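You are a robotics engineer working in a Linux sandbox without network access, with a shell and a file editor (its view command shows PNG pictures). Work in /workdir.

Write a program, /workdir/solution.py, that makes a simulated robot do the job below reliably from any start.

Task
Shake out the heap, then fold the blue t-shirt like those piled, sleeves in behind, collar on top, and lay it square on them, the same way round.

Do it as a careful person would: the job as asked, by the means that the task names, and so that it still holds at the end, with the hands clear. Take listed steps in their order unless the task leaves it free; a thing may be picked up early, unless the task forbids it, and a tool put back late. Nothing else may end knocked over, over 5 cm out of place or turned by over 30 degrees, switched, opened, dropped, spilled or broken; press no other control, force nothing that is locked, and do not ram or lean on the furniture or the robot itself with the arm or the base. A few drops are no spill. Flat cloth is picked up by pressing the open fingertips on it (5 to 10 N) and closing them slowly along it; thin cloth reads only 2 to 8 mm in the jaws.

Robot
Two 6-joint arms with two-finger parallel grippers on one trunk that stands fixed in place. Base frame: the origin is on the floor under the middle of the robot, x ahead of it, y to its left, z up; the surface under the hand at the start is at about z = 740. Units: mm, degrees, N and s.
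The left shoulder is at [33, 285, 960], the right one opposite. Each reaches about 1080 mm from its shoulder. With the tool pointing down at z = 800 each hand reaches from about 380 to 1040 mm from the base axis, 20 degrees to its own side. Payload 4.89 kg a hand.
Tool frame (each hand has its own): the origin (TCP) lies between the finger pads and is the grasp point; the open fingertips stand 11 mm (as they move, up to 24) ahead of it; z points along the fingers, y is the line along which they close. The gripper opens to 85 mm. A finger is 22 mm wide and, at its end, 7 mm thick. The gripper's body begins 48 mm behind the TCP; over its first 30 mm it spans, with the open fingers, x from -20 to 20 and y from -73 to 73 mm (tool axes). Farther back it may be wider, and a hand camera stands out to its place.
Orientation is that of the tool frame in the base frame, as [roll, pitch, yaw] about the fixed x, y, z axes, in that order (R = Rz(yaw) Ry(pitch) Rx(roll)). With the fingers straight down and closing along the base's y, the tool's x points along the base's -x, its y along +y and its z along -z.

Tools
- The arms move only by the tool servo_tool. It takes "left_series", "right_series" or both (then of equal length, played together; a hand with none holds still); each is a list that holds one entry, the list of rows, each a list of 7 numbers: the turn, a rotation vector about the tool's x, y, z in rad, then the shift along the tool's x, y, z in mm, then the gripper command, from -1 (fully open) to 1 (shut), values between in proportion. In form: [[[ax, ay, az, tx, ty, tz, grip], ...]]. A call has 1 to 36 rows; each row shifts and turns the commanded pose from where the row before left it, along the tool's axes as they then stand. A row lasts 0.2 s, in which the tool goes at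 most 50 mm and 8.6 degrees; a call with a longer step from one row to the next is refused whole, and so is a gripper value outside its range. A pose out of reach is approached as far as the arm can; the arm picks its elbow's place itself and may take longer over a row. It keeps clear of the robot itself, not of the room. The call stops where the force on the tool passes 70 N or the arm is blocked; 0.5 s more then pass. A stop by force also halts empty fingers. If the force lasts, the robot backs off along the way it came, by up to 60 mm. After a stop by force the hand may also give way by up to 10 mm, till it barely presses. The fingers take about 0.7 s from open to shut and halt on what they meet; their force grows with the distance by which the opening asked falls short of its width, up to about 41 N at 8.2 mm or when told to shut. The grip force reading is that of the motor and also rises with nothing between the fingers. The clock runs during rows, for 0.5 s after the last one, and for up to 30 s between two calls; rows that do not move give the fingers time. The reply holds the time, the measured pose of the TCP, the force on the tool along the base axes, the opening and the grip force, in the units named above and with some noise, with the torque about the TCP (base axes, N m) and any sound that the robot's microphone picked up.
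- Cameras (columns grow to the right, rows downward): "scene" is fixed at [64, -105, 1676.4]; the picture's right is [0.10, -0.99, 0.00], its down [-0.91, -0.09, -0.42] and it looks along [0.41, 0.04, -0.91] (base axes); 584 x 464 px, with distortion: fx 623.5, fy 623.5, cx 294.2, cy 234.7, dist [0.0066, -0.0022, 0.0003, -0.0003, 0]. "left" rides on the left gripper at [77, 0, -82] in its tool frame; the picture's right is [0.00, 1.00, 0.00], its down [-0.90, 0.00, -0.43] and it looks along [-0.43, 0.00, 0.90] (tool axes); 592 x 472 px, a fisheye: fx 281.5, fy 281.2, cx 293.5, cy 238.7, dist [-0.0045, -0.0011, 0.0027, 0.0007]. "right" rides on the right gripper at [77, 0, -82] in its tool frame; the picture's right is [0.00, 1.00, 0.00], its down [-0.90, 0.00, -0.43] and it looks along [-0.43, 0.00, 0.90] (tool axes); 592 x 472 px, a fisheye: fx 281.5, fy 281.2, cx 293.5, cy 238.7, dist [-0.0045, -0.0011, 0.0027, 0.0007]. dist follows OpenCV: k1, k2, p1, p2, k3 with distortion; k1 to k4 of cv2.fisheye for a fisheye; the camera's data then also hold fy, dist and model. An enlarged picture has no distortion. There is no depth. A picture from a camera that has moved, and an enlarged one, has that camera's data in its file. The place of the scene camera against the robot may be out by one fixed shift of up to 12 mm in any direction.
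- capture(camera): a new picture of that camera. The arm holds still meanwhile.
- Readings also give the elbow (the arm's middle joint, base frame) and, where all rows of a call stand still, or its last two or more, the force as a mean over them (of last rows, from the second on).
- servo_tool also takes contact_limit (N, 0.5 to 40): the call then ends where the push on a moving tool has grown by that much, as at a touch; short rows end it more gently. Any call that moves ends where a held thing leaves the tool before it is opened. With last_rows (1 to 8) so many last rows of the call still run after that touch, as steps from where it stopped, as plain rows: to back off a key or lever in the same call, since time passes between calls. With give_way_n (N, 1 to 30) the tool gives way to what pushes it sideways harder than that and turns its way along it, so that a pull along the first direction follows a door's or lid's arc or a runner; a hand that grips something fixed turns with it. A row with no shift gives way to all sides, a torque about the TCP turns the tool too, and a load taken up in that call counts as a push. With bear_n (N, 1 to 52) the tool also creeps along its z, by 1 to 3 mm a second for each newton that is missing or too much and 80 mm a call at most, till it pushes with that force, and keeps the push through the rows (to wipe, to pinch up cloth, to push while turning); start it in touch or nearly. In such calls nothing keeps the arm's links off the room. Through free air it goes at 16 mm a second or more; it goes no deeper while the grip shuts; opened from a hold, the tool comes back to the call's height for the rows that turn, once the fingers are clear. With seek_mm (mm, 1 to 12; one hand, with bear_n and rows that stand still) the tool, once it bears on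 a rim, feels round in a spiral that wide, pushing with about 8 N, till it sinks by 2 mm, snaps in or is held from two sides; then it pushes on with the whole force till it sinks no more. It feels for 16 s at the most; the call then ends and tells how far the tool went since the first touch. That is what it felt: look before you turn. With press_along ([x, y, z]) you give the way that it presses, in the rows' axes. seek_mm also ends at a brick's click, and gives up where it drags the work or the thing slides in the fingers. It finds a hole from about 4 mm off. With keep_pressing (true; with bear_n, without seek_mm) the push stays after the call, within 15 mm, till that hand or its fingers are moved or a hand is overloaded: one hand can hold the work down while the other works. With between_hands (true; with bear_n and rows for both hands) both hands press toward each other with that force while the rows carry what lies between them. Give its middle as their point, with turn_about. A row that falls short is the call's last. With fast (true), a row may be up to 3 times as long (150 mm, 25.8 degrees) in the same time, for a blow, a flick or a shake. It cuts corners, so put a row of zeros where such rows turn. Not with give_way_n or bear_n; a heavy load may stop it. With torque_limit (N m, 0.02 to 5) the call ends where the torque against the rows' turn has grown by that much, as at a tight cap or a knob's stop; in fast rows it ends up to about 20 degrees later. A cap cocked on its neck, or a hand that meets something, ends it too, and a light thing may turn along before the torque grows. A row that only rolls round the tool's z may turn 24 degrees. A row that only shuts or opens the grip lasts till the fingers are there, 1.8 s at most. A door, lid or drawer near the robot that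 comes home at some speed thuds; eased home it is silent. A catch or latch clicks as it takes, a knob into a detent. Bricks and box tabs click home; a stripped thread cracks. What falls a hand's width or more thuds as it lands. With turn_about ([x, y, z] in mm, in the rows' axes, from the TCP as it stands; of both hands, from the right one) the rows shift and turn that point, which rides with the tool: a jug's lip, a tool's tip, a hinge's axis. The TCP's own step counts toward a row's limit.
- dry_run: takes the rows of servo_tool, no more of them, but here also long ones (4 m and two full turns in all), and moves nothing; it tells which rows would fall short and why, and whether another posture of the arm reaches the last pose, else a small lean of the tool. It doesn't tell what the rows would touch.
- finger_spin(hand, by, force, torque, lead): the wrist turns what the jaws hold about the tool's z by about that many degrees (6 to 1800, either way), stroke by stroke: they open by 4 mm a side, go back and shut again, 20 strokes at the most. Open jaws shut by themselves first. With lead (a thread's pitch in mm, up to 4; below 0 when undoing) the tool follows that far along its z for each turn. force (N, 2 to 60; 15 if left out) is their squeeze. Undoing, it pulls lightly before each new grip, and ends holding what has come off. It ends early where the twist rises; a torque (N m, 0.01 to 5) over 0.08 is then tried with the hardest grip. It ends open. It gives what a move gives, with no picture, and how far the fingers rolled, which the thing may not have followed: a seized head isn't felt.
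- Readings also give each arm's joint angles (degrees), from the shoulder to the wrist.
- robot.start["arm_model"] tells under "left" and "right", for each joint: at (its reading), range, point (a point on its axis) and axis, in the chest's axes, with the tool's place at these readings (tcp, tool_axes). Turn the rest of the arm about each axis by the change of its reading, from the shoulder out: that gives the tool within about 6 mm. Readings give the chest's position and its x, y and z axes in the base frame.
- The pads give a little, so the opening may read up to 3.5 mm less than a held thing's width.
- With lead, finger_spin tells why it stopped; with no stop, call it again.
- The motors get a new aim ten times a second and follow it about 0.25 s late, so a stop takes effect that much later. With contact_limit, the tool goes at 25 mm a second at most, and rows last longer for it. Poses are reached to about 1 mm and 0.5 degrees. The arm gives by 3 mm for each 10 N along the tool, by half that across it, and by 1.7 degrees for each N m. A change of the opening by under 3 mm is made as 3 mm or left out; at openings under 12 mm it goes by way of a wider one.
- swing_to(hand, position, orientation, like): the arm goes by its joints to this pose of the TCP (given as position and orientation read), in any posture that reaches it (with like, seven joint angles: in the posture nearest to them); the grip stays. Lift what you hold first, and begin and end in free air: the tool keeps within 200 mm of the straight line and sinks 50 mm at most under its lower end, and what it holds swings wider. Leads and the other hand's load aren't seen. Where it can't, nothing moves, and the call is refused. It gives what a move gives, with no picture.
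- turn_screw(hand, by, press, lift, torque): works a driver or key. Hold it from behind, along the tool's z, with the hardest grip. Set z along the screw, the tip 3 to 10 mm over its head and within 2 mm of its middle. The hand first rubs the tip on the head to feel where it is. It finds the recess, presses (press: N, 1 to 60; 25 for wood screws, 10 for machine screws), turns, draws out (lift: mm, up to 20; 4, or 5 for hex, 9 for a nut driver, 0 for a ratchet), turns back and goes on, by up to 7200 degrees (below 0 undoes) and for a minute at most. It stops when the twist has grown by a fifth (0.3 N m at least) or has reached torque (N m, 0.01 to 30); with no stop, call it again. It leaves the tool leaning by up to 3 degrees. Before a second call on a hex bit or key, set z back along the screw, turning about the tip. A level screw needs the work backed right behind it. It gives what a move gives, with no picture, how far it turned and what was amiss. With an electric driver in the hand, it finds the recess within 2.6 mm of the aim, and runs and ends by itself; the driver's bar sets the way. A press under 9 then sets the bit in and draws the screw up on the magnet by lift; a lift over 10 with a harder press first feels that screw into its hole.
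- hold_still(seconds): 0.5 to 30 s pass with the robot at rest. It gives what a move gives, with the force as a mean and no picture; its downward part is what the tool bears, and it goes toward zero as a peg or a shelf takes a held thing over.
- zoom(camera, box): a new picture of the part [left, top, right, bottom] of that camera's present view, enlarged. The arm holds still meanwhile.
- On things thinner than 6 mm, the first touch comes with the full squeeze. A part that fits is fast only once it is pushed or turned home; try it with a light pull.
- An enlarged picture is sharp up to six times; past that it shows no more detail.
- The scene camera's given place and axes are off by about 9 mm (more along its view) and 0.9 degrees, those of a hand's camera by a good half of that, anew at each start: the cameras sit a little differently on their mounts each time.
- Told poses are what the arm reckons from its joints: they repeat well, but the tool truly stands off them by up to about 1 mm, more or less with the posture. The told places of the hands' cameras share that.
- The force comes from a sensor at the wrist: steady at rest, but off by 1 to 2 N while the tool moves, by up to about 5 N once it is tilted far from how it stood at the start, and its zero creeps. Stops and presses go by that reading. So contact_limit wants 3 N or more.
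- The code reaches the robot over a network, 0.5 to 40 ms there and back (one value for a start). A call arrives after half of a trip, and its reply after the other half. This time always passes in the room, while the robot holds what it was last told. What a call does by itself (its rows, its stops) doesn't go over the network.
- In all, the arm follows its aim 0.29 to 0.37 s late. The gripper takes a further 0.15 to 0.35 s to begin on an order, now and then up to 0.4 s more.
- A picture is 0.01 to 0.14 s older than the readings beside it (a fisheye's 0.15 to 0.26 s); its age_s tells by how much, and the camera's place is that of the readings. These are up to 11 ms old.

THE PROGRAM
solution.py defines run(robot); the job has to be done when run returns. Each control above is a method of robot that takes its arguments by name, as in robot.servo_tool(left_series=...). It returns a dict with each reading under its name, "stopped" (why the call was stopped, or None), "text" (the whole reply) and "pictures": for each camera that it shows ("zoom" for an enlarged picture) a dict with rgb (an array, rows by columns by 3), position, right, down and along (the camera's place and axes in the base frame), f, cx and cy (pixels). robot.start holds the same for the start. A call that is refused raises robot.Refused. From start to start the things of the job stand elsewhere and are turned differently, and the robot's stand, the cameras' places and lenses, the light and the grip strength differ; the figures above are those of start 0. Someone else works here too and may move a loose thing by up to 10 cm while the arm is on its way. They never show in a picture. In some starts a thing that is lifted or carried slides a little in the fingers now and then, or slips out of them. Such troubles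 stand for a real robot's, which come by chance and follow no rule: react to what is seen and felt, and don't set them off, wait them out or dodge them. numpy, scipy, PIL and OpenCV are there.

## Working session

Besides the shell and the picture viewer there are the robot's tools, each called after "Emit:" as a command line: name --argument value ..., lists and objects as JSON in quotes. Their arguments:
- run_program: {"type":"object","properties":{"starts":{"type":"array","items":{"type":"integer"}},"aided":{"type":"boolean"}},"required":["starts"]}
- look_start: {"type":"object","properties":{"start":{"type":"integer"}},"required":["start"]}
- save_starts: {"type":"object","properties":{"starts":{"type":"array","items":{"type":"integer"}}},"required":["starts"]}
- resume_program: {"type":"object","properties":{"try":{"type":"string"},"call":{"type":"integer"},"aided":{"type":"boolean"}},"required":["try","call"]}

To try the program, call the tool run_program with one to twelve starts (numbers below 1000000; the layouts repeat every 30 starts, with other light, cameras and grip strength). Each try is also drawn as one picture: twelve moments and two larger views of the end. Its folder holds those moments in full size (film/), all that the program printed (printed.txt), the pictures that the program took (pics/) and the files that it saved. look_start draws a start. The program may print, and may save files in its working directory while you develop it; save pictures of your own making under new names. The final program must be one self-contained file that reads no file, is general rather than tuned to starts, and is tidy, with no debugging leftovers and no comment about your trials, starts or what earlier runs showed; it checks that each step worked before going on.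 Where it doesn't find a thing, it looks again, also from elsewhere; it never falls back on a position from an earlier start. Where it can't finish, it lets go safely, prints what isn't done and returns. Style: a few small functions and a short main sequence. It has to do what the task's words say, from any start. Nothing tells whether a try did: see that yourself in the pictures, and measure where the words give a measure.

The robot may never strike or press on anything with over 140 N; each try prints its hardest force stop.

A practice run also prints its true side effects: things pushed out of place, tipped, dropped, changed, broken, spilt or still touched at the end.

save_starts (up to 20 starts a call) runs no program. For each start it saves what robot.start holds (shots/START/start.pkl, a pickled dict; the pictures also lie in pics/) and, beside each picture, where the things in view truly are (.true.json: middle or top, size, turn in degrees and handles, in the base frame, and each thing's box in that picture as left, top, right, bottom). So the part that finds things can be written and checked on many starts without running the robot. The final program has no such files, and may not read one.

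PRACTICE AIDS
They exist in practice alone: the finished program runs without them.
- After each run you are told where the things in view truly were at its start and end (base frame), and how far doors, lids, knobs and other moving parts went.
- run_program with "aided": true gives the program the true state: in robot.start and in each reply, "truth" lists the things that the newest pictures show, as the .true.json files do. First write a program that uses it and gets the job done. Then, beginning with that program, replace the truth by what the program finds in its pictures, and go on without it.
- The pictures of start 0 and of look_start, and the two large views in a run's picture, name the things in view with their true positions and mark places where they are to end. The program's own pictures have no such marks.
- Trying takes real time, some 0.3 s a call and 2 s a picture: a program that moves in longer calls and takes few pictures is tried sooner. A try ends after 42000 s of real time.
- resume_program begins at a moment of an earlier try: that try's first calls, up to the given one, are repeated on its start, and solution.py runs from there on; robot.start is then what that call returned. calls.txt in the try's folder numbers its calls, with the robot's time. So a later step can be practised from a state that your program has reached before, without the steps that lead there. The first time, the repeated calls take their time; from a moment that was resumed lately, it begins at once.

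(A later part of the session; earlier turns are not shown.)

```bash
cd /workdir; ls; ls dev runs; nproc; cat dev/mk.sh; cat dev/p1_arms.py
```

```text
dev
out
pics
runs
shots
solution.py
start0
dev:
debug.py
e1.py
e2.py
e3.py
e4.py
e5.py
fv.py
geo.py
kin.py
lay.py
layouts.py
lib0.py
lib1.py
m2.py
m3.py
m4.py
mk.sh
mock.py
mont.py
mont2.py
p1_arms.py
p2_see.py
p3_shirt.py
p4_do.py
show.py
t1.py
t2.py
t3.py
t4.py
t5.py
tv.py
v.py

runs:
002_start1
004_start3
005_start0
005_start1
005_start2
005_start4
005_start5
005_start6
006_start13
006_start19
006_start20
006_start21
006_start23
006_start25
006_start27
006_start29
006_start3
006_start5
006_start8
006_start9
007_start0
007_start1
007_start2
007_start3
007_start4
007_start5
007_start6
007_start7
007_start8
007_start9
008_start10
008_start11
008_start12
008_start13
008_start14
008_start15
008_start16
008_start17
008_start18
008_start19
009_start20
009_start21
009_start22
009_start23
009_start24
009_start25
009_start26
009_start27
009_start28
009_start29
010_start5
011_start5
012_start5
013_start5
014_start5
2
cd /workdir/dev; cat p1_arms.py p2_see.py p3_shirt.py p4_do.py debug.py $1 > ../solution.py
"""Shake out the t-shirt, fold it like those on the pile and lay it on them."""
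import cv2
import numpy as np
from scipy.spatial import cKDTree
from scipy.spatial.transform import Rotation

TABLE = 740.0
LEFT, RIGHT = HANDS = ("left", "right")
SIDE = {LEFT: 1, RIGHT: -1}
ARM_BASE = {LEFT: np.array([60.0, 420.0, 960.0]), RIGHT: np.array([60.0, -420.0, 960.0])}
TIP = 24.0          # shut fingertips ahead of the TCP
OPEN = 85.0
BITE = 50.0         # opening with which flat cloth is pinched


class Trouble(Exception):
    """A step did not work; the hands let go and the shirt is looked at anew."""


def unit(degrees):
    a = np.radians(degrees)
    return np.array([np.cos(a), np.sin(a)])


def bearing(v):
    return np.degrees(np.arctan2(v[1], v[0]))


def across(v):
    """v turned a quarter to the left."""
    return np.stack([-v[..., 1], v[..., 0]], -1)


# ---------------------------------------------------------------- the arms
# A pose is [x, y, z of the shut fingertips, yaw, lean towards x, lean towards y].

def attitude(p):
    lean = Rotation.from_rotvec([p[5], -p[4], 0], degrees=True)
    return lean * Rotation.from_euler("ZY", [p[3], 180], degrees=True)


def heading(hand, xy):
    """Bearing of the plane in which the arm reaches for xy."""
    d = np.asarray(xy)[:2] - ARM_BASE[hand][:2]
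    return bearing(d) + SIDE[hand] * np.degrees(np.arcsin(min(1, 134 / np.hypot(*d))))


def extension(hand, tip, leans):
    """Distance from shoulder to wrist for each lean of the fingers."""
    along = Rotation.from_rotvec(np.c_[leans[:, 1], -leans[:, 0], 0 * leans[:, 0]], degrees=True).apply([0, 0, -1])
    w = tip - (242 + TIP) * along - ARM_BASE[hand]
    r = np.maximum(np.hypot(w[:, 0], w[:, 1]), 135)
    plane = np.arctan2(w[:, 1], w[:, 0]) + SIDE[hand] * np.arcsin(134 / r)
    pitch = np.arctan2(along[:, 0] * np.cos(plane) + along[:, 1] * np.sin(plane), -along[:, 2])
    return np.hypot(np.sqrt(r * r - 134 ** 2) - 100 * np.cos(pitch), w[:, 2] - 100 * np.sin(pitch))


def pose(hand, xy, z, yaw, level=False, lean=(0, 0)):
    """Fingers down, leaning no more than reach asks; `level` keeps both tips equally high."""
    tip = np.array([xy[0], xy[1], z], float)
    plane = heading(hand, tip)
    yaw = np.clip(yaw, plane - 160, plane + 160)
    more = np.arange(-34.0, 35) if level else np.arange(-30.0, 100)
    leans = lean + more[:, None] * unit(yaw if level else plane)
    reach = extension(hand, tip, leans)
    strain = np.maximum(reach - 785, 0) + np.maximum(270 - reach, 0)
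    return np.r_[tip, yaw, leans[np.argmin(strain + 0.3 * np.abs(more))]]


def poses(places, level=False):
    """A pose for each hand's (xy, z, yaw); hands that work close together lean their wrists apart."""
    gap = np.subtract(places[LEFT][0], places[RIGHT][0]) if len(places) == 2 else np.array([0, 999])
    lean = unit(bearing(gap)) * np.clip((260 - np.linalg.norm(gap)) / 12, 0, 12)
    return {h: pose(h, *place, level, -SIDE[h] * lean) for h, place in places.items()}


def farthest(hand, y, radius):
    """The greatest x at this y within `radius` of the arm's base."""
    base = ARM_BASE[hand]
    return base[0] + np.sqrt(max(radius ** 2 - (y - base[1]) ** 2, 0))


class Arms:
    def __init__(self, robot):
        self.robot, self.reading = robot, robot.start
        self.opening = {h: OPEN if self.width(h) > 12 else 0.0 for h in HANDS}
        self.pose = {h: self.measured(h) for h in HANDS}

    def width(self, hand):
        return self.reading[hand + "_grip_width"]

    def holds(self, hand):
        return self.opening[hand] == 0 and self.width(hand) > 0.4

    def force(self, hand):
        return np.array(self.reading[hand + "_force"], float)

    def tool(self, hand):
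        turn = Rotation.from_euler("xyz", self.reading[hand + "_orientation"], degrees=True)
        return np.array(self.reading[hand + "_position"], float), turn

    def measured(self, hand):
        tcp, turn = self.tool(hand)
        along = turn.apply([0, 0, 1])
        lean = unit(bearing(along)) * np.degrees(np.arccos(np.clip(-along[2], -1, 1)))
        upright = Rotation.from_rotvec([-lean[1], lean[0], 0], degrees=True) * turn
        plane = heading(hand, tcp)
        yaw = plane + (bearing(upright.apply([-1, 0, 0])) - plane + 180) % 360 - 180
        return np.r_[tcp + TIP * along, yaw, lean]

    def rows(self, hand, track):
        at, turn = self.tool(hand)
        last, rows = self.pose[hand], []
        for p, opening in track:
            step = np.zeros(6)
            if not np.array_equal(p, last):
                aim = attitude(p)
                tcp = p[:3] - aim.apply([0, 0, TIP])
                step = np.r_[(turn.inv() * aim).as_rotvec(), turn.inv().apply(tcp - at)]
                at, turn, last = tcp, aim, p
            rows.append([*step.tolist(), float(1 - 2 * opening / OPEN)])
        return rows

    def go(self, *legs, **options):
        """Each leg is a dict: a pose for left and right, `grip` ({hand: opening}), `step` (mm a row)."""
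        now, opening = dict(self.pose), dict(self.opening)
        hands = [h for h in HANDS if any(h in leg or h in leg.get("grip", ()) for leg in legs)]
        tracks = {h: [] for h in hands}
        for leg in legs:
            opening.update(leg.get("grip", {}))
            gap = {h: leg.get(h, now[h]) - now[h] for h in hands}
            n = max(max(np.linalg.norm(g[:3]) / leg.get("step", 90), np.linalg.norm(g[3:]) / 18)
                    for g in gap.values())
            n = max(1, int(np.ceil(n - 0.1)))
            for h in hands:
                tracks[h] += [(now[h] + gap[h] * (k / n), opening[h]) for k in range(1, n + 1)]
                now[h] = tracks[h][-1][0]
        for first in range(0, len(tracks[hands[0]]), 36):
            self.play({h: t[first:first + 36] for h, t in tracks.items()}, options or {"fast": True})

    def play(self, tracks, options):
        series = {h + "_series": [self.rows(h, t)] for h, t in tracks.items()}
        try:
            self.reading = self.robot.servo_tool(**series, **options)
        except self.robot.Refused as why:
            self.pose = {h: self.measured(h) for h in HANDS}
            raise Trouble(f"a move was refused: {why}")
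        stopped = self.reading["stopped"]
        for h, track in tracks.items():
            self.pose[h], self.opening[h] = track[-1]
            if stopped or np.linalg.norm((self.measured(h) - self.pose[h])[:3]) > 4:
                self.pose[h] = self.measured(h)
            if stopped:
                self.opening[h] = min(self.width(h), OPEN) if self.width(h) > 12 else 0.0
        if stopped:
            raise Trouble(stopped)

    def picture(self, camera):
        return self.robot.capture(camera=camera)["pictures"][camera]
```

```bash
cd /workdir; cat dev/p2_see.py
```

```text
# ---------------------------------------------------------------- seeing

CELL = 2.0
GRID = np.stack(np.meshgrid(np.arange(100, 1300, CELL), np.arange(-860, 940, CELL), indexing="ij"), -1)

# Half of the flat shirt's outline: mm to the side of its middle, mm down from the collar.
COLLAR, SHOULDER, ARMPIT, HEM = (80, 0), (207, 66), (234, 275), (230, 677)
BODY = [[(-80, 0), (-40, 20), (40, 20), COLLAR, SHOULDER], [(234, 295), (232, 480)]]
SLEEVES = [[SHOULDER, (368, 177), (283, 280), ARMPIT]], [[SHOULDER, (339, 219), (281, 305), (234, 288)]]
CORNER = [[(231, 540), HEM, (90, 677)]]
FOLDED = [(0, 8), (70, 0), (85, 14), (137, 22), (137, 352), (0, 352)]


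def project(pic, points):
    """Pixel of each point in a hand's fisheye picture, and whether it lies in view."""
    d = points - np.asarray(pic["position"])
    x, y, z = d @ np.asarray(pic["right"]), d @ np.asarray(pic["down"]), d @ np.asarray(pic["along"])
    r = np.hypot(x, y) + 1e-9
    angle = np.arctan2(r, z)
    scale = angle * np.polyval([*pic["dist"][::-1], 1], angle ** 2) / r
    u, v = pic["cx"] + pic["f"] * x * scale, pic["cy"] + pic["fy"] * y * scale
    rows, columns = pic["rgb"].shape[:2]
    return u, v, (angle < 1.0) & (u > 1) & (v > 1) & (u < columns - 2) & (v < rows - 2)


def blueness(pic):
    """log(blue / red), balanced on the wood; nan on the dark fingers."""
    rgb = cv2.GaussianBlur(np.asarray(pic["rgb"], np.float32), (0, 0), 0.7) + 3
    blue, bright = np.log(rgb[..., 2] / rgb[..., 0]), rgb.max(2)
    wood = (blue < -0.2) & (bright > 90)
    if wood.sum() > 3000:
        blue -= np.median(blue[wood]) + 0.41
    dark = (bright < 0.3 * np.percentile(bright, 90)) & (blue < 0.55)
    blue[cv2.dilate(cv2.morphologyEx(dark.astype("u1"), cv2.MORPH_OPEN, disc(4)), disc(4)) > 0] = np.nan
    return blue


def disc(mm):
    return cv2.getStructuringElement(cv2.MORPH_ELLIPSE, (2 * int(mm / CELL) + 1,) * 2)


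def plan(pics, z):
    """Blueness of the plane at height z on GRID, from the picture that sees each place best."""
    points = np.dstack([GRID[::4, ::4], np.full(GRID[::4, ::4].shape[:2], z)])
    fine = [(np.indices(GRID.shape[:2])[k] / 4).astype("f4") for k in (1, 0)]
    total, weights = 0, 0
    for pic in pics:
        u, v, seen = project(pic, points)
        worth = seen * (np.linalg.norm(points - np.asarray(pic["position"]), axis=2) / 500) ** -16
        u, v, worth = (cv2.remap(a.astype("f4"), *fine, cv2.INTER_LINEAR) for a in (u, v, worth))
        blue = cv2.remap(blueness(pic), u, v, cv2.INTER_LINEAR, borderValue=np.nan)
        worth[np.isnan(blue)] = 0
        total, weights = total + np.nan_to_num(blue) * worth, weights + worth
    return np.where(weights > 0, total / np.maximum(weights, 1e-30), np.nan)


def largest(mask):
    count, labels, stats, _ = cv2.connectedComponentsWithStats(mask.astype("u1"))
    return labels == 1 + np.argmax(stats[1:, cv2.CC_STAT_AREA]) if count > 1 else labels > 0


def filled(mask):
    outlines, _ = cv2.findContours(mask.astype("u1"), cv2.RETR_EXTERNAL, cv2.CHAIN_APPROX_NONE)
    return cv2.drawContours(np.zeros(mask.shape, "u1"), outlines, -1, 1, -1) > 0


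def blue_parts(blue):
    core = cv2.morphologyEx((blue > 0.45).astype("u1"), cv2.MORPH_OPEN, disc(4))
    return (cv2.dilate(core, disc(4)) > 0) & (blue > 0.12)


def rim(mask, blue):
    """Points and outward normals of the mask's outline where it borders on wood."""
    outlines, _ = cv2.findContours(mask.astype("u1"), cv2.RETR_EXTERNAL, cv2.CHAIN_APPROX_NONE)
    j, i = np.vstack([o[::2, 0] for o in outlines]).T
    slope = np.stack([g[i, j] for g in np.gradient(cv2.GaussianBlur(mask.astype("f4"), (0, 0), 2.5))], -1)
    normals = -slope / (np.linalg.norm(slope, axis=1, keepdims=True) + 1e-9)
    points = GRID[i, j] + normals * CELL / 2
    real = at(blue, points + 7 * normals) < -0.1
    return points[real], normals[real]


def at(chart, points):
    cells = np.clip(np.round((points - GRID[0, 0]) / CELL).astype(int), 0, np.array(chart.shape) - 1)
    return chart[cells[..., 0], cells[..., 1]]


def turned(points, degrees):
    c, s = unit(degrees)
    return np.asarray(points, float) @ np.array([[c, s], [-s, c]])


def pattern(lines, side=1):
    """Points and outward normals along lines of corners, in a frame whose x points to the collar."""
    lines = [np.array([(-down, side * out) for out, down in line], float) for line in lines]
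    points, normals = [], []
    for a, b in (pair for line in lines for pair in zip(line, line[1:])):
        length = np.linalg.norm(b - a)
        n = int(np.ceil(length / 12))
        points += [a + (b - a) * (k + 0.5) / n for k in range(n)]
        normals += [-side * across((b - a) / length)] * n
    return np.array(points), np.array(normals)


class Match:
    """A pattern drawn onto an outline: its origin, the bearing of its x and the share of it that fits."""

    def __init__(self, edge, shape, centre, angle):
        points, normals = edge
        tree, middle = cKDTree(np.c_[points, 14 * normals]), shape[0].mean(0)
        for limit in (25, 20, 16, 13, 11, 11, 11):
            own, facing = turned(shape[0] - middle, angle), turned(shape[1], angle)
            distance, k = tree.query(np.c_[centre + own, 14 * facing])
            fits = distance < limit
            lever = np.c_[facing, np.sum(across(own) * facing, 1) / 100][fits]
            off = np.sum((points[k] - centre - own) * facing, 1)[fits]
            shift = np.linalg.solve(lever.T @ lever + 0.3 * np.eye(3), lever.T @ off)
            centre, angle = centre + shift[:2], angle + np.degrees(shift[2] / 100)
        self.origin, self.angle = centre - turned(middle, angle), angle
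        self.share, self.misfit = fits.mean(), np.minimum(distance, 11).mean()

    def place(self, out, down):
        return self.origin + turned(np.stack([-np.asarray(down), out], -1), self.angle)


def matches(edge, shape, angles, about=None, count=8):
    """The likeliest places of a pattern on an outline, found by votes."""
    points, normals = edge[0][::2], edge[1][::2]
    peaks = []
    for angle in angles if len(points) > 20 else ():
        i, j = np.nonzero(normals @ turned(shape[1], angle).T > 0.93)
        votes = points[i] - turned(shape[0] - shape[0].mean(0), angle)[j]
        if about is not None:
            votes = votes[np.linalg.norm(votes - about, axis=1) < 110]
        box = np.histogram2d(*votes.T, bins=(120, 180), range=((100, 1300), (-860, 940)))[0]
        box = cv2.GaussianBlur(box, (3, 3), 0.8)
        k = np.unravel_index(np.argmax(box), box.shape)
        peaks.append((-box[k], angle, GRID[0, 0] + 10 * np.array(k) + 5))
    return [Match(edge, shape, centre, angle) for _, angle, centre in sorted(peaks)[:count]]


class Pile:
    """The folded shirts: middle, bearing of the collar, size and height of the top."""

    def __init__(self, pics, top=TABLE + 45):
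        blue = plan(pics, top - 6)
        mask = blue_parts(blue)
        if not mask.any():
            raise Trouble("the pile is not in view")
        edge, shape = rim(mask, blue), [np.vstack(a) for a in zip(pattern([FOLDED]), pattern([FOLDED], -1))]
        found = matches(edge, shape, range(0, 360, 4))
        found += [Match(edge, shape, m.origin + turned(shape[0].mean(0), m.angle), m.angle + 180) for m in found]
        best = min(found, key=lambda m: m.misfit, default=None)
        if best is None or best.share < 0.5:
            raise Trouble("the pile is not in view")
        self.angle, self.top, self.share = (best.angle + 180) % 360 - 180, top, best.share
        points, normals = turned(edge[0] - best.origin, -best.angle), turned(edge[1], -best.angle)

        def side(axis, sign, expected):
            own = points[(sign * normals[:, axis] > 0.8) & (np.abs(points[:, axis] - expected) < 15)
                         & (np.abs(points - [-FOLDED[-1][1] / 2, 0]) < 200).all(1), axis]
            return sign * np.percentile(sign * own, 85 if expected == 0 else 50) if len(own) > 10 else expected

        half, length = FOLDED[-2]
        collar, fold, left, right = side(0, 1, 0), side(0, -1, -length), side(1, 1, half), side(1, -1, -half)
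        self.length, self.width = collar - fold, left - right
        self.centre = best.place((left + right) / 2, -(collar + fold) / 2)
        self.left = self.centre[1] + np.abs(unit(self.angle)[::-1]) @ [self.length, self.width] / 2

    def covers(self, margin):
        own = np.abs(turned(GRID - self.centre, -self.angle))
        return (own[..., 0] < self.length / 2 + margin) & (own[..., 1] < self.width / 2 + margin)
```

```bash
cd /workdir; cat dev/p3_shirt.py; cat dev/p4_do.py; cat dev/debug.py
```

```text
class Bench:
    """The table's edges and the pile."""

    def __init__(self, pics):
        blue = plan(pics, TABLE)
        wood = cv2.morphologyEx((blue < -0.2).astype("u1"), cv2.MORPH_OPEN, disc(10)) > 0
        wood &= largest(cv2.dilate((wood | blue_parts(blue)).astype("u1"), disc(6)))
        xs, ys = GRID[wood.sum(1) * CELL > 200, 0, 0], GRID[0, wood.sum(0) * CELL > 200, 1]
        if not len(xs) or not len(ys):
            raise Trouble("the table is not in view")
        self.near, self.far, self.left = xs[0], xs[-1], ys[-1]
        self.pile = Pile([p for p in pics if p["position"][1] < 0])


class Shirt:
    """The loose shirt as seen from above."""

    def __init__(self, pics, bench, z=TABLE + 5):
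        self.blue = plan(pics, z)
        beyond = (GRID[..., 0] > bench.far + 40) | (GRID[..., 1] > bench.left + 40)
        self.blue[bench.pile.covers(22) | beyond | (GRID[..., 0] < bench.near - 60)] = np.nan
        parts = blue_parts(self.blue)
        self.mask = filled(largest(cv2.morphologyEx(parts.astype("u1"), cv2.MORPH_CLOSE, disc(6))))
        self.points = GRID[self.mask]
        if len(self.points) * CELL ** 2 < 6000:
            raise Trouble("the shirt is not in view")
        self.edge = rim(self.mask, self.blue)
        self.depth = cv2.distanceTransform(self.mask.astype("u1"), cv2.DIST_L2, 5) * CELL
        shade = cv2.medianBlur((np.nan_to_num(self.blue, nan=1).clip(0, 1) * 255).astype("u1"), 31) / 255
        self.lettering = GRID[(self.depth > 8) & (self.blue < shade - 0.3)]

    def tip(self, score, inset=14):
        """The point, a little inside the outline, at which `score` is highest."""
        inside = GRID[self.depth >= min(inset, self.depth.max())]
        return inside[np.argmax(score(inside))]

    def last_cloth(self, start, way, inset):
        """Going from `start` along `way`: the point that lies `inset` before the cloth ends."""
        line = start + np.arange(0, 160.0)[:, None] * way
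        return line[np.argmin(np.r_[at(self.mask, line[:-1]), False])] - inset * way

    def flanks(self):
        """The sides of the shirt that lie flat from collar to armpit, the clearest first."""
        found = []
        for side in (1, -1):
            shapes = [pattern(BODY + sleeve, side) for sleeve in SLEEVES]
            fits = [Flank(self, m, side) for s in shapes for m in matches(self.edge, s, range(0, 360, 6), count=5)]
            found += sorted(fits, key=lambda f: -f.score)[:1]
        return sorted(found, key=lambda f: -f.score)


class Flank:
    """One side of the shirt: shoulder, sleeve and side seam, and the hem's corner if it lies square."""

    def __init__(self, shirt, match, side):
        self.shirt, self.side, share, body = shirt, side, match.share, pattern(BODY, side)
        self.match = match = Match(shirt.edge, body, match.origin + turned(body[0].mean(0), match.angle), match.angle)
        self.up, self.out = unit(match.angle), side * unit(match.angle + 90)
        out, down = np.meshgrid(np.arange(0, 200, 20), np.arange(90, 500, 20))
        self.score = (share + match.share) / 2 - 2 * np.mean(at(shirt.blue, match.place(side * out, down)) < -0.1)
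        shape = pattern(CORNER, side)
        expected = match.origin + turned(shape[0].mean(0), match.angle)
        corners = matches(shirt.edge, shape, match.angle + np.arange(-18, 19, 6), expected, 3)
        self.corner = min(corners, key=lambda m: m.misfit, default=None)
        own = turned(shirt.lettering - match.origin, -match.angle)
        self.lettering = np.sum((np.abs(own[:, 0] + 185) < 45) & (np.abs(own[:, 1]) < 110)) * CELL ** 2

    def square(self):
        if self.corner is None or self.corner.share < 0.75:
            return False
        seam = self.corner.place(self.side * HEM[0], HEM[1]) - self.match.place(self.side * ARMPIT[0], ARMPIT[1])
        return abs(np.linalg.norm(seam) - HEM[1] + ARMPIT[1]) < 40 and abs(seam @ self.out) < 45

    def shoulder(self, out):
        return self.shirt.last_cloth(self.match.place(self.side * out, 100), self.up, 20)

    def hem(self, out):
        return self.shirt.last_cloth(self.corner.place(self.side * out, HEM[1] - 60), -unit(self.corner.angle), 20)

    def hem_corner(self):
        expected = self.match.place(self.side * HEM[0], HEM[1])
        return self.shirt.tip(lambda p: p @ (0.5 * self.out - self.up) - 1e3 * (np.linalg.norm(p - expected, axis=1) > 170))


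class Strip:
    """The shirt with both sides folded in, measured along its length from the collar."""

    def __init__(self, shirt):
        centre = shirt.points.mean(0)
        up = np.linalg.eigh(np.cov((shirt.points - centre).T))[1][:, 1]
        self.lettering = len(shirt.lettering) * CELL ** 2
        if self.lettering and (np.median(shirt.lettering, 0) - centre) @ up < 0:
            up = -up
        points = turned(shirt.points - centre, -bearing(up))
        collar, hem = np.percentile(points[:, 0], [99.9, 0.6]) + [1, -4]
        stations = np.linspace(collar - 50, hem + 25, 40)
        slices = [points[np.abs(points[:, 0] - s) < 4, 1] for s in stations]
        sides = [np.array([f(s) if len(s) else 0 for s in slices]) for f in (np.max, np.min)]
        lines = [robust_line(stations, s) for s in sides]
        self.bulge = max(np.max(sign * (s - np.polyval(line, stations))) for sign, s, line in zip((1, -1), sides, lines))
        self.hollow = max(np.max(sign * (np.polyval(line, stations) - s)) for sign, s, line in zip((1, -1), sides, lines))
        middle, self.widths = (lines[0] + lines[1]) / 2, lines[0] - lines[1] + [0, CELL]
        self.up = turned(unit(np.degrees(np.arctan(middle[0]))), bearing(up))
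        self.collar = centre + turned([collar, np.polyval(middle, collar)], bearing(up))
        self.length, self.start = collar - hem, collar
        own = turned(shirt.lettering - self.collar, -bearing(self.up))
        self.off_centre = np.mean(np.percentile(own[:, 1], [3, 97])) if self.lettering else np.inf

    def width(self, down):
        return np.polyval(self.widths, self.start - down)

    def place(self, out, down):
        return self.collar - down * self.up + out * across(self.up)


def robust_line(x, y):
    weights = np.ones(len(x))
    for _ in range(8):
        line = np.polyfit(x, y, 1, w=weights)
        weights = 1 / np.hypot(y - np.polyval(line, x), 3)
    return line


# ---------------------------------------------------------------- handling

def look_poses(bench):
    """Both cameras look down on the free part of the table, each from its own end."""
    middle = (max(bench.near, 330) + bench.far) / 2 - 40
    y = bench.pile.left + 170
    return {LEFT: pose(LEFT, (min(middle, 780), bench.left - 210), TABLE + 340, -90),
            RIGHT: pose(RIGHT, (min(middle, farthest(RIGHT, y, 790)), y), TABLE + 340, 90)}


def let_go(arms, bench, slide=(0, 0)):
    """Open a little, slide off the cloth and rise to look."""
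    ends = {h: arms.pose[h] + [*slide, 6, 0, 0, 0] for h in HANDS}
    arms.go({"grip": dict.fromkeys(HANDS, 30.0)}, dict(ends, step=30),
            {h: pose(h, p, p[2] + 70, p[3]) for h, p in ends.items()},
            dict(look_poses(bench), grip=dict.fromkeys(HANDS, OPEN)))


def look(arms, bench):
    return Shirt([arms.picture(h) for h in HANDS], bench)


def easy_yaw(hand, xy, yaw):
    """This yaw, unless the hand has to lean along its arm to get there."""
    return yaw if not pose(hand, xy, TABLE + 90, yaw)[4:].any() else heading(hand, xy)


def pinch(arms, spots, z=TABLE):
    """Press the open fingertips on the cloth at each hand's (xy, yaw) and close them along it."""
    def over(height):
        return poses({h: (xy, z + height, yaw) for h, (xy, yaw) in spots.items()}, level=True)

    for bite, height, force in ((BITE, 90, 8), (BITE + 14, 25, 10), (BITE + 24, 25, 10)):
        arms.go(dict(over(height), grip=dict.fromkeys(spots, bite)), dict(over(25), step=70), over(2))
        widths = [bite] * 5 + [*np.linspace(bite, 13, 10)] + [0.0] * 4
        arms.go(*[dict(over(2 - 0.03 * k), grip=dict.fromkeys(spots, w)) for k, w in enumerate(widths, 1)], bear_n=force)
        spots = {h: spot for h, spot in spots.items() if not arms.holds(h)}
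        if not spots:
            return
    raise Trouble("the pinch took no cloth")


class Hold:
    """Both hands on the cloth: the line between them is carried about as one."""

    def __init__(self, arms):
        self.arms = arms
        left, right = arms.pose[LEFT], arms.pose[RIGHT]
        self.centre, self.z = (left + right)[:2] / 2, (left + right)[2] / 2
        self.span, self.angle = np.linalg.norm((left - right)[:2]), bearing(left - right)
        self.yaw = {LEFT: -180, RIGHT: 0}

    def to(self, centre=None, z=None, step=90, dip=0, **changes):
        """A leg to a new place; the left hand goes `dip` lower than the right."""
        vars(self).update(changes)
        self.centre = self.centre if centre is None else np.asarray(centre, float)
        self.z = self.z if z is None else z
        half = unit(self.angle) * self.span / 2
        places = {h: (self.centre + SIDE[h] * half, self.z - dip * (h == LEFT), self.angle + self.yaw[h]) for h in HANDS}
        return dict(poses(places), step=step)

    def go(self, *legs):
        self.arms.go(*legs)
        if not all(self.arms.holds(h) for h in HANDS):
            raise Trouble("the cloth slipped from the fingers")

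    def lift(self, centre, z, angle=90):
        start, turn = np.r_[self.centre, self.z + 50], angle - self.angle
        legs = [self.to(z=self.z + 50)]
        for share in (0.33, 0.67, 1):
            place = start + (np.r_[centre, z] - start) * [share, share, min(1, 1.25 * share)]
            legs.append(self.to(place[:2], place[2], angle=angle - turn * (1 - share)))
        return legs

    def pull(self):
        return (self.arms.force(RIGHT) - self.arms.force(LEFT))[:2] @ unit(self.angle) / 2

    def stretch(self, most):
        """Draw the hands apart until the cloth between them is taut."""
        slack = self.pull()
        while self.span < most and self.pull() - slack < TAUT:
            step = 35 if self.pull() - slack < 0.6 else 15
            self.go(self.to(self.centre - unit(self.angle) * step / 2, span=self.span + step))
            note("stretch", self.span, self.pull(), slack)  #DBG

    def shake(self):
        z = self.z
        return [self.to(z=z + rise, step=130) for rise in (110, 0, 110, 0, 0, 0)]


def spread(arms, bench, way, most):
    """Lift what both hands hold, stretch and shake it, and lay it flat moving along x (way is 1 or -1)."""
    hold, drop = Hold(arms), 520
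    y = min(bench.pile.left + 90 + hold.span / 2, bench.left - 75 - hold.span / 2)
    reach = min(bench.far - 65, farthest(RIGHT, y - hold.span / 2, 1000))
    ends = (max(reach - drop - 60, 330), reach) if way > 0 else (reach, max(bench.near + 20, reach - drop - 40, 360))
    hold.span -= 30
    hold.go(*hold.lift((ends[0], y), TABLE + drop))
    hold.stretch(most)
    y = hold.centre[1]
    legs = hold.shake()
    for share, height in ((0.12, 0.93), (0.55, 0.5), (0.92, 0.13)):
        legs.append(hold.to((np.interp(share, (0, 1), ends), y), TABLE + height * drop, step=60))
    hold.go(*legs, hold.to((ends[1], y), TABLE + 16, step=45))
    let_go(arms, bench, (20 * way, 0))


def fold_sides(arms, bench, flank, width):
    """Lift the shirt along one fold line and lay it down over its other side, both sleeves behind."""
    way = 1 if flank.out[0] > 0 else -1
    shoulder, hem = flank.shoulder(width / 2), flank.hem(width / 2 - 4)
    line = bearing(hem - shoulder)
    note("fold", shoulder, hem, way)  #DBG
    pinch(arms, {LEFT: (hem, line - 180), RIGHT: (shoulder, line)})
    hold = Hold(arms)
    span = hold.span + 48
    y = min(bench.pile.left + 85 + span / 2, bench.left - 75 - span / 2)
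    near = max(bench.near + 70, 430)
    crease = near if way > 0 else near + width
    hang, flap = width + 4, SLEEVES[0][0][1][0] - width / 2
    hold.go(*hold.lift((crease + way * flap, y), TABLE + hang + flap + 15), hold.to(span=span), *hold.shake(),
            hold.to((crease, y), TABLE + hang, step=45), hold.to(),
            hold.to((crease + way * (hang - 30), y), TABLE + 40, step=45),
            hold.to((crease + way * (hang - 4), y), TABLE + 16, step=30))
    let_go(arms, bench, (25 * way, 0))


def lay_on_pile(arms, bench, strip):
    """Lift the strip by its middle, so that it folds in half, and lay it on the pile, collar on top."""
    pile = bench.pile
    length = max(pile.length + 14, (strip.length + 20) / 2)
    out, yaw = max(strip.width(length) - ARMPIT[0] + 19, 62), bearing(strip.up) + 90
    pinch(arms, {h: (strip.place(SIDE[h] * out, length), yaw) for h in HANDS}, TABLE + 4)
    hold, hang, up = Hold(arms), length - BITE / 2, unit(pile.angle)
    hold.yaw = {LEFT: 0, RIGHT: 0}
    end = pile.centre - up * (pile.length / 2 - BITE / 2)
    start, z = end + up * hang, pile.top + hang + 25
    hold.go(hold.to(z=hold.z + 40, step=40), hold.to(z=z - 40, step=70))
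    hold.go(*hold.lift(start, z, pile.angle + 90)[1:], hold.to(), hold.to(), hold.to())
    snap(arms, "over pile", ("scene", LEFT, RIGHT))  #DBG
    hold.go(hold.to(end + up * (hang - 30), z - 25, step=30), hold.to(end + up * 25, pile.top + 60, step=45),
            hold.to(end, pile.top + 22, step=30))
    slide = -up * 25
    ends = {h: arms.pose[h] + [*slide, 8, 0, 0, 0] for h in HANDS}
    arms.go({"grip": dict.fromkeys(HANDS, 30.0)}, dict(ends, step=30),
            {h: pose(h, p, p[2] + 80, p[3]) for h, p in ends.items()},
            {LEFT: pose(LEFT, (600, pile.left + 250), TABLE + 380, 0), RIGHT: pile_pose(pile), "grip": dict.fromkeys(HANDS, OPEN)})


def pile_pose(pile):
    return pose(RIGHT, pile.centre - [10, 0], TABLE + 380, 0)


def survey(arms):
    arms.go({h: pose(h, (540, 260 * SIDE[h]), TABLE + 460, 0) for h in HANDS} | {"grip": dict.fromkeys(HANDS, OPEN)})
    return [arms.picture(h) for h in HANDS]


TAUT = 1.5


import pickle, time
np.set_printoptions(precision=1, suppress=True, linewidth=200)
def note(*a):
    with open('log.txt', 'a') as f: print(*[round(float(x), 2) if isinstance(x, (float, np.floating)) else x for x in a], file=f)
def snap(arms, tag, cams=('scene', 'right')):
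    note('snap', tag)
    for c in cams: arms.picture(c)
class Logged:
    def __init__(s, robot):
        s.r, s.start, s.Refused, s.n, s.t = robot, robot.start, robot.Refused, 0, robot.start.get('time', 0); s.t0 = time.time()
    def servo_tool(s, **k):
        t = time.time(); r = s.r.servo_tool(**k); s.n += 1
        n = len(next(v for a, v in k.items() if 'series' in a)[0])
        note(f"#{s.n} rows {n}{' bear' if 'bear_n' in k else ''} t={r['time']:.1f} (+{r['time']-s.t:.1f}) real {time.time()-t:.0f}",
             *[f"|{h[0]} {np.round(r[h+'_position']).astype(int)} F{np.array(r[h+'_force'])} w{r[h+'_grip_width']:.1f}" for h in HANDS if h+'_series' in k], r['stopped'] or '')
        if True: open('texts.txt', 'a').write(f"#{s.n}\n{r['text']}\n")
        s.t = r['time']; return r
    def keep(s, r, c):
        s.n += 1; tr = [t for t in r.get('truth') or [] if 'works' in t['name']]
        if type(s.r).__name__ != 'Mock':
            pickle.dump(dict(pic=r['pictures'][c], truth=tr[0] if tr else None, time=r.get('time')), open(f'c{s.n:03d}_{c}.pkl', 'wb'))
        note(f'#{s.n} cap {c}', *([np.array(tr[0]['own_corners']).astype(int).tolist(), tr[0]['neck'], tr[0]['lies_open']] if tr and c == 'right' else []))
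        return r
    def capture(s, camera): return s.keep(s.r.capture(camera=camera), camera)
    def zoom(s, **k): return s.keep(s.r.zoom(**k), 'zoom')
    def __getattr__(s, k): return getattr(s.r, k)
def tell(shirt):
    fl = shirt.flanks()
    for f in fl: note('flank', f.side, 'score', f.score, 'share', f.match.share, f.match.origin, f.match.angle, 'corner', f.corner and f.corner.share, f.square(), 'letters', f.lettering)
    return fl
def tell_strip(s):
    note('strip', s.collar, bearing(s.up), 'len', s.length, 'w', s.width(30), s.width(360), s.width(680), 'bulge', s.bulge, s.hollow, 'letters', s.lettering, 'off', s.off_centre)
```

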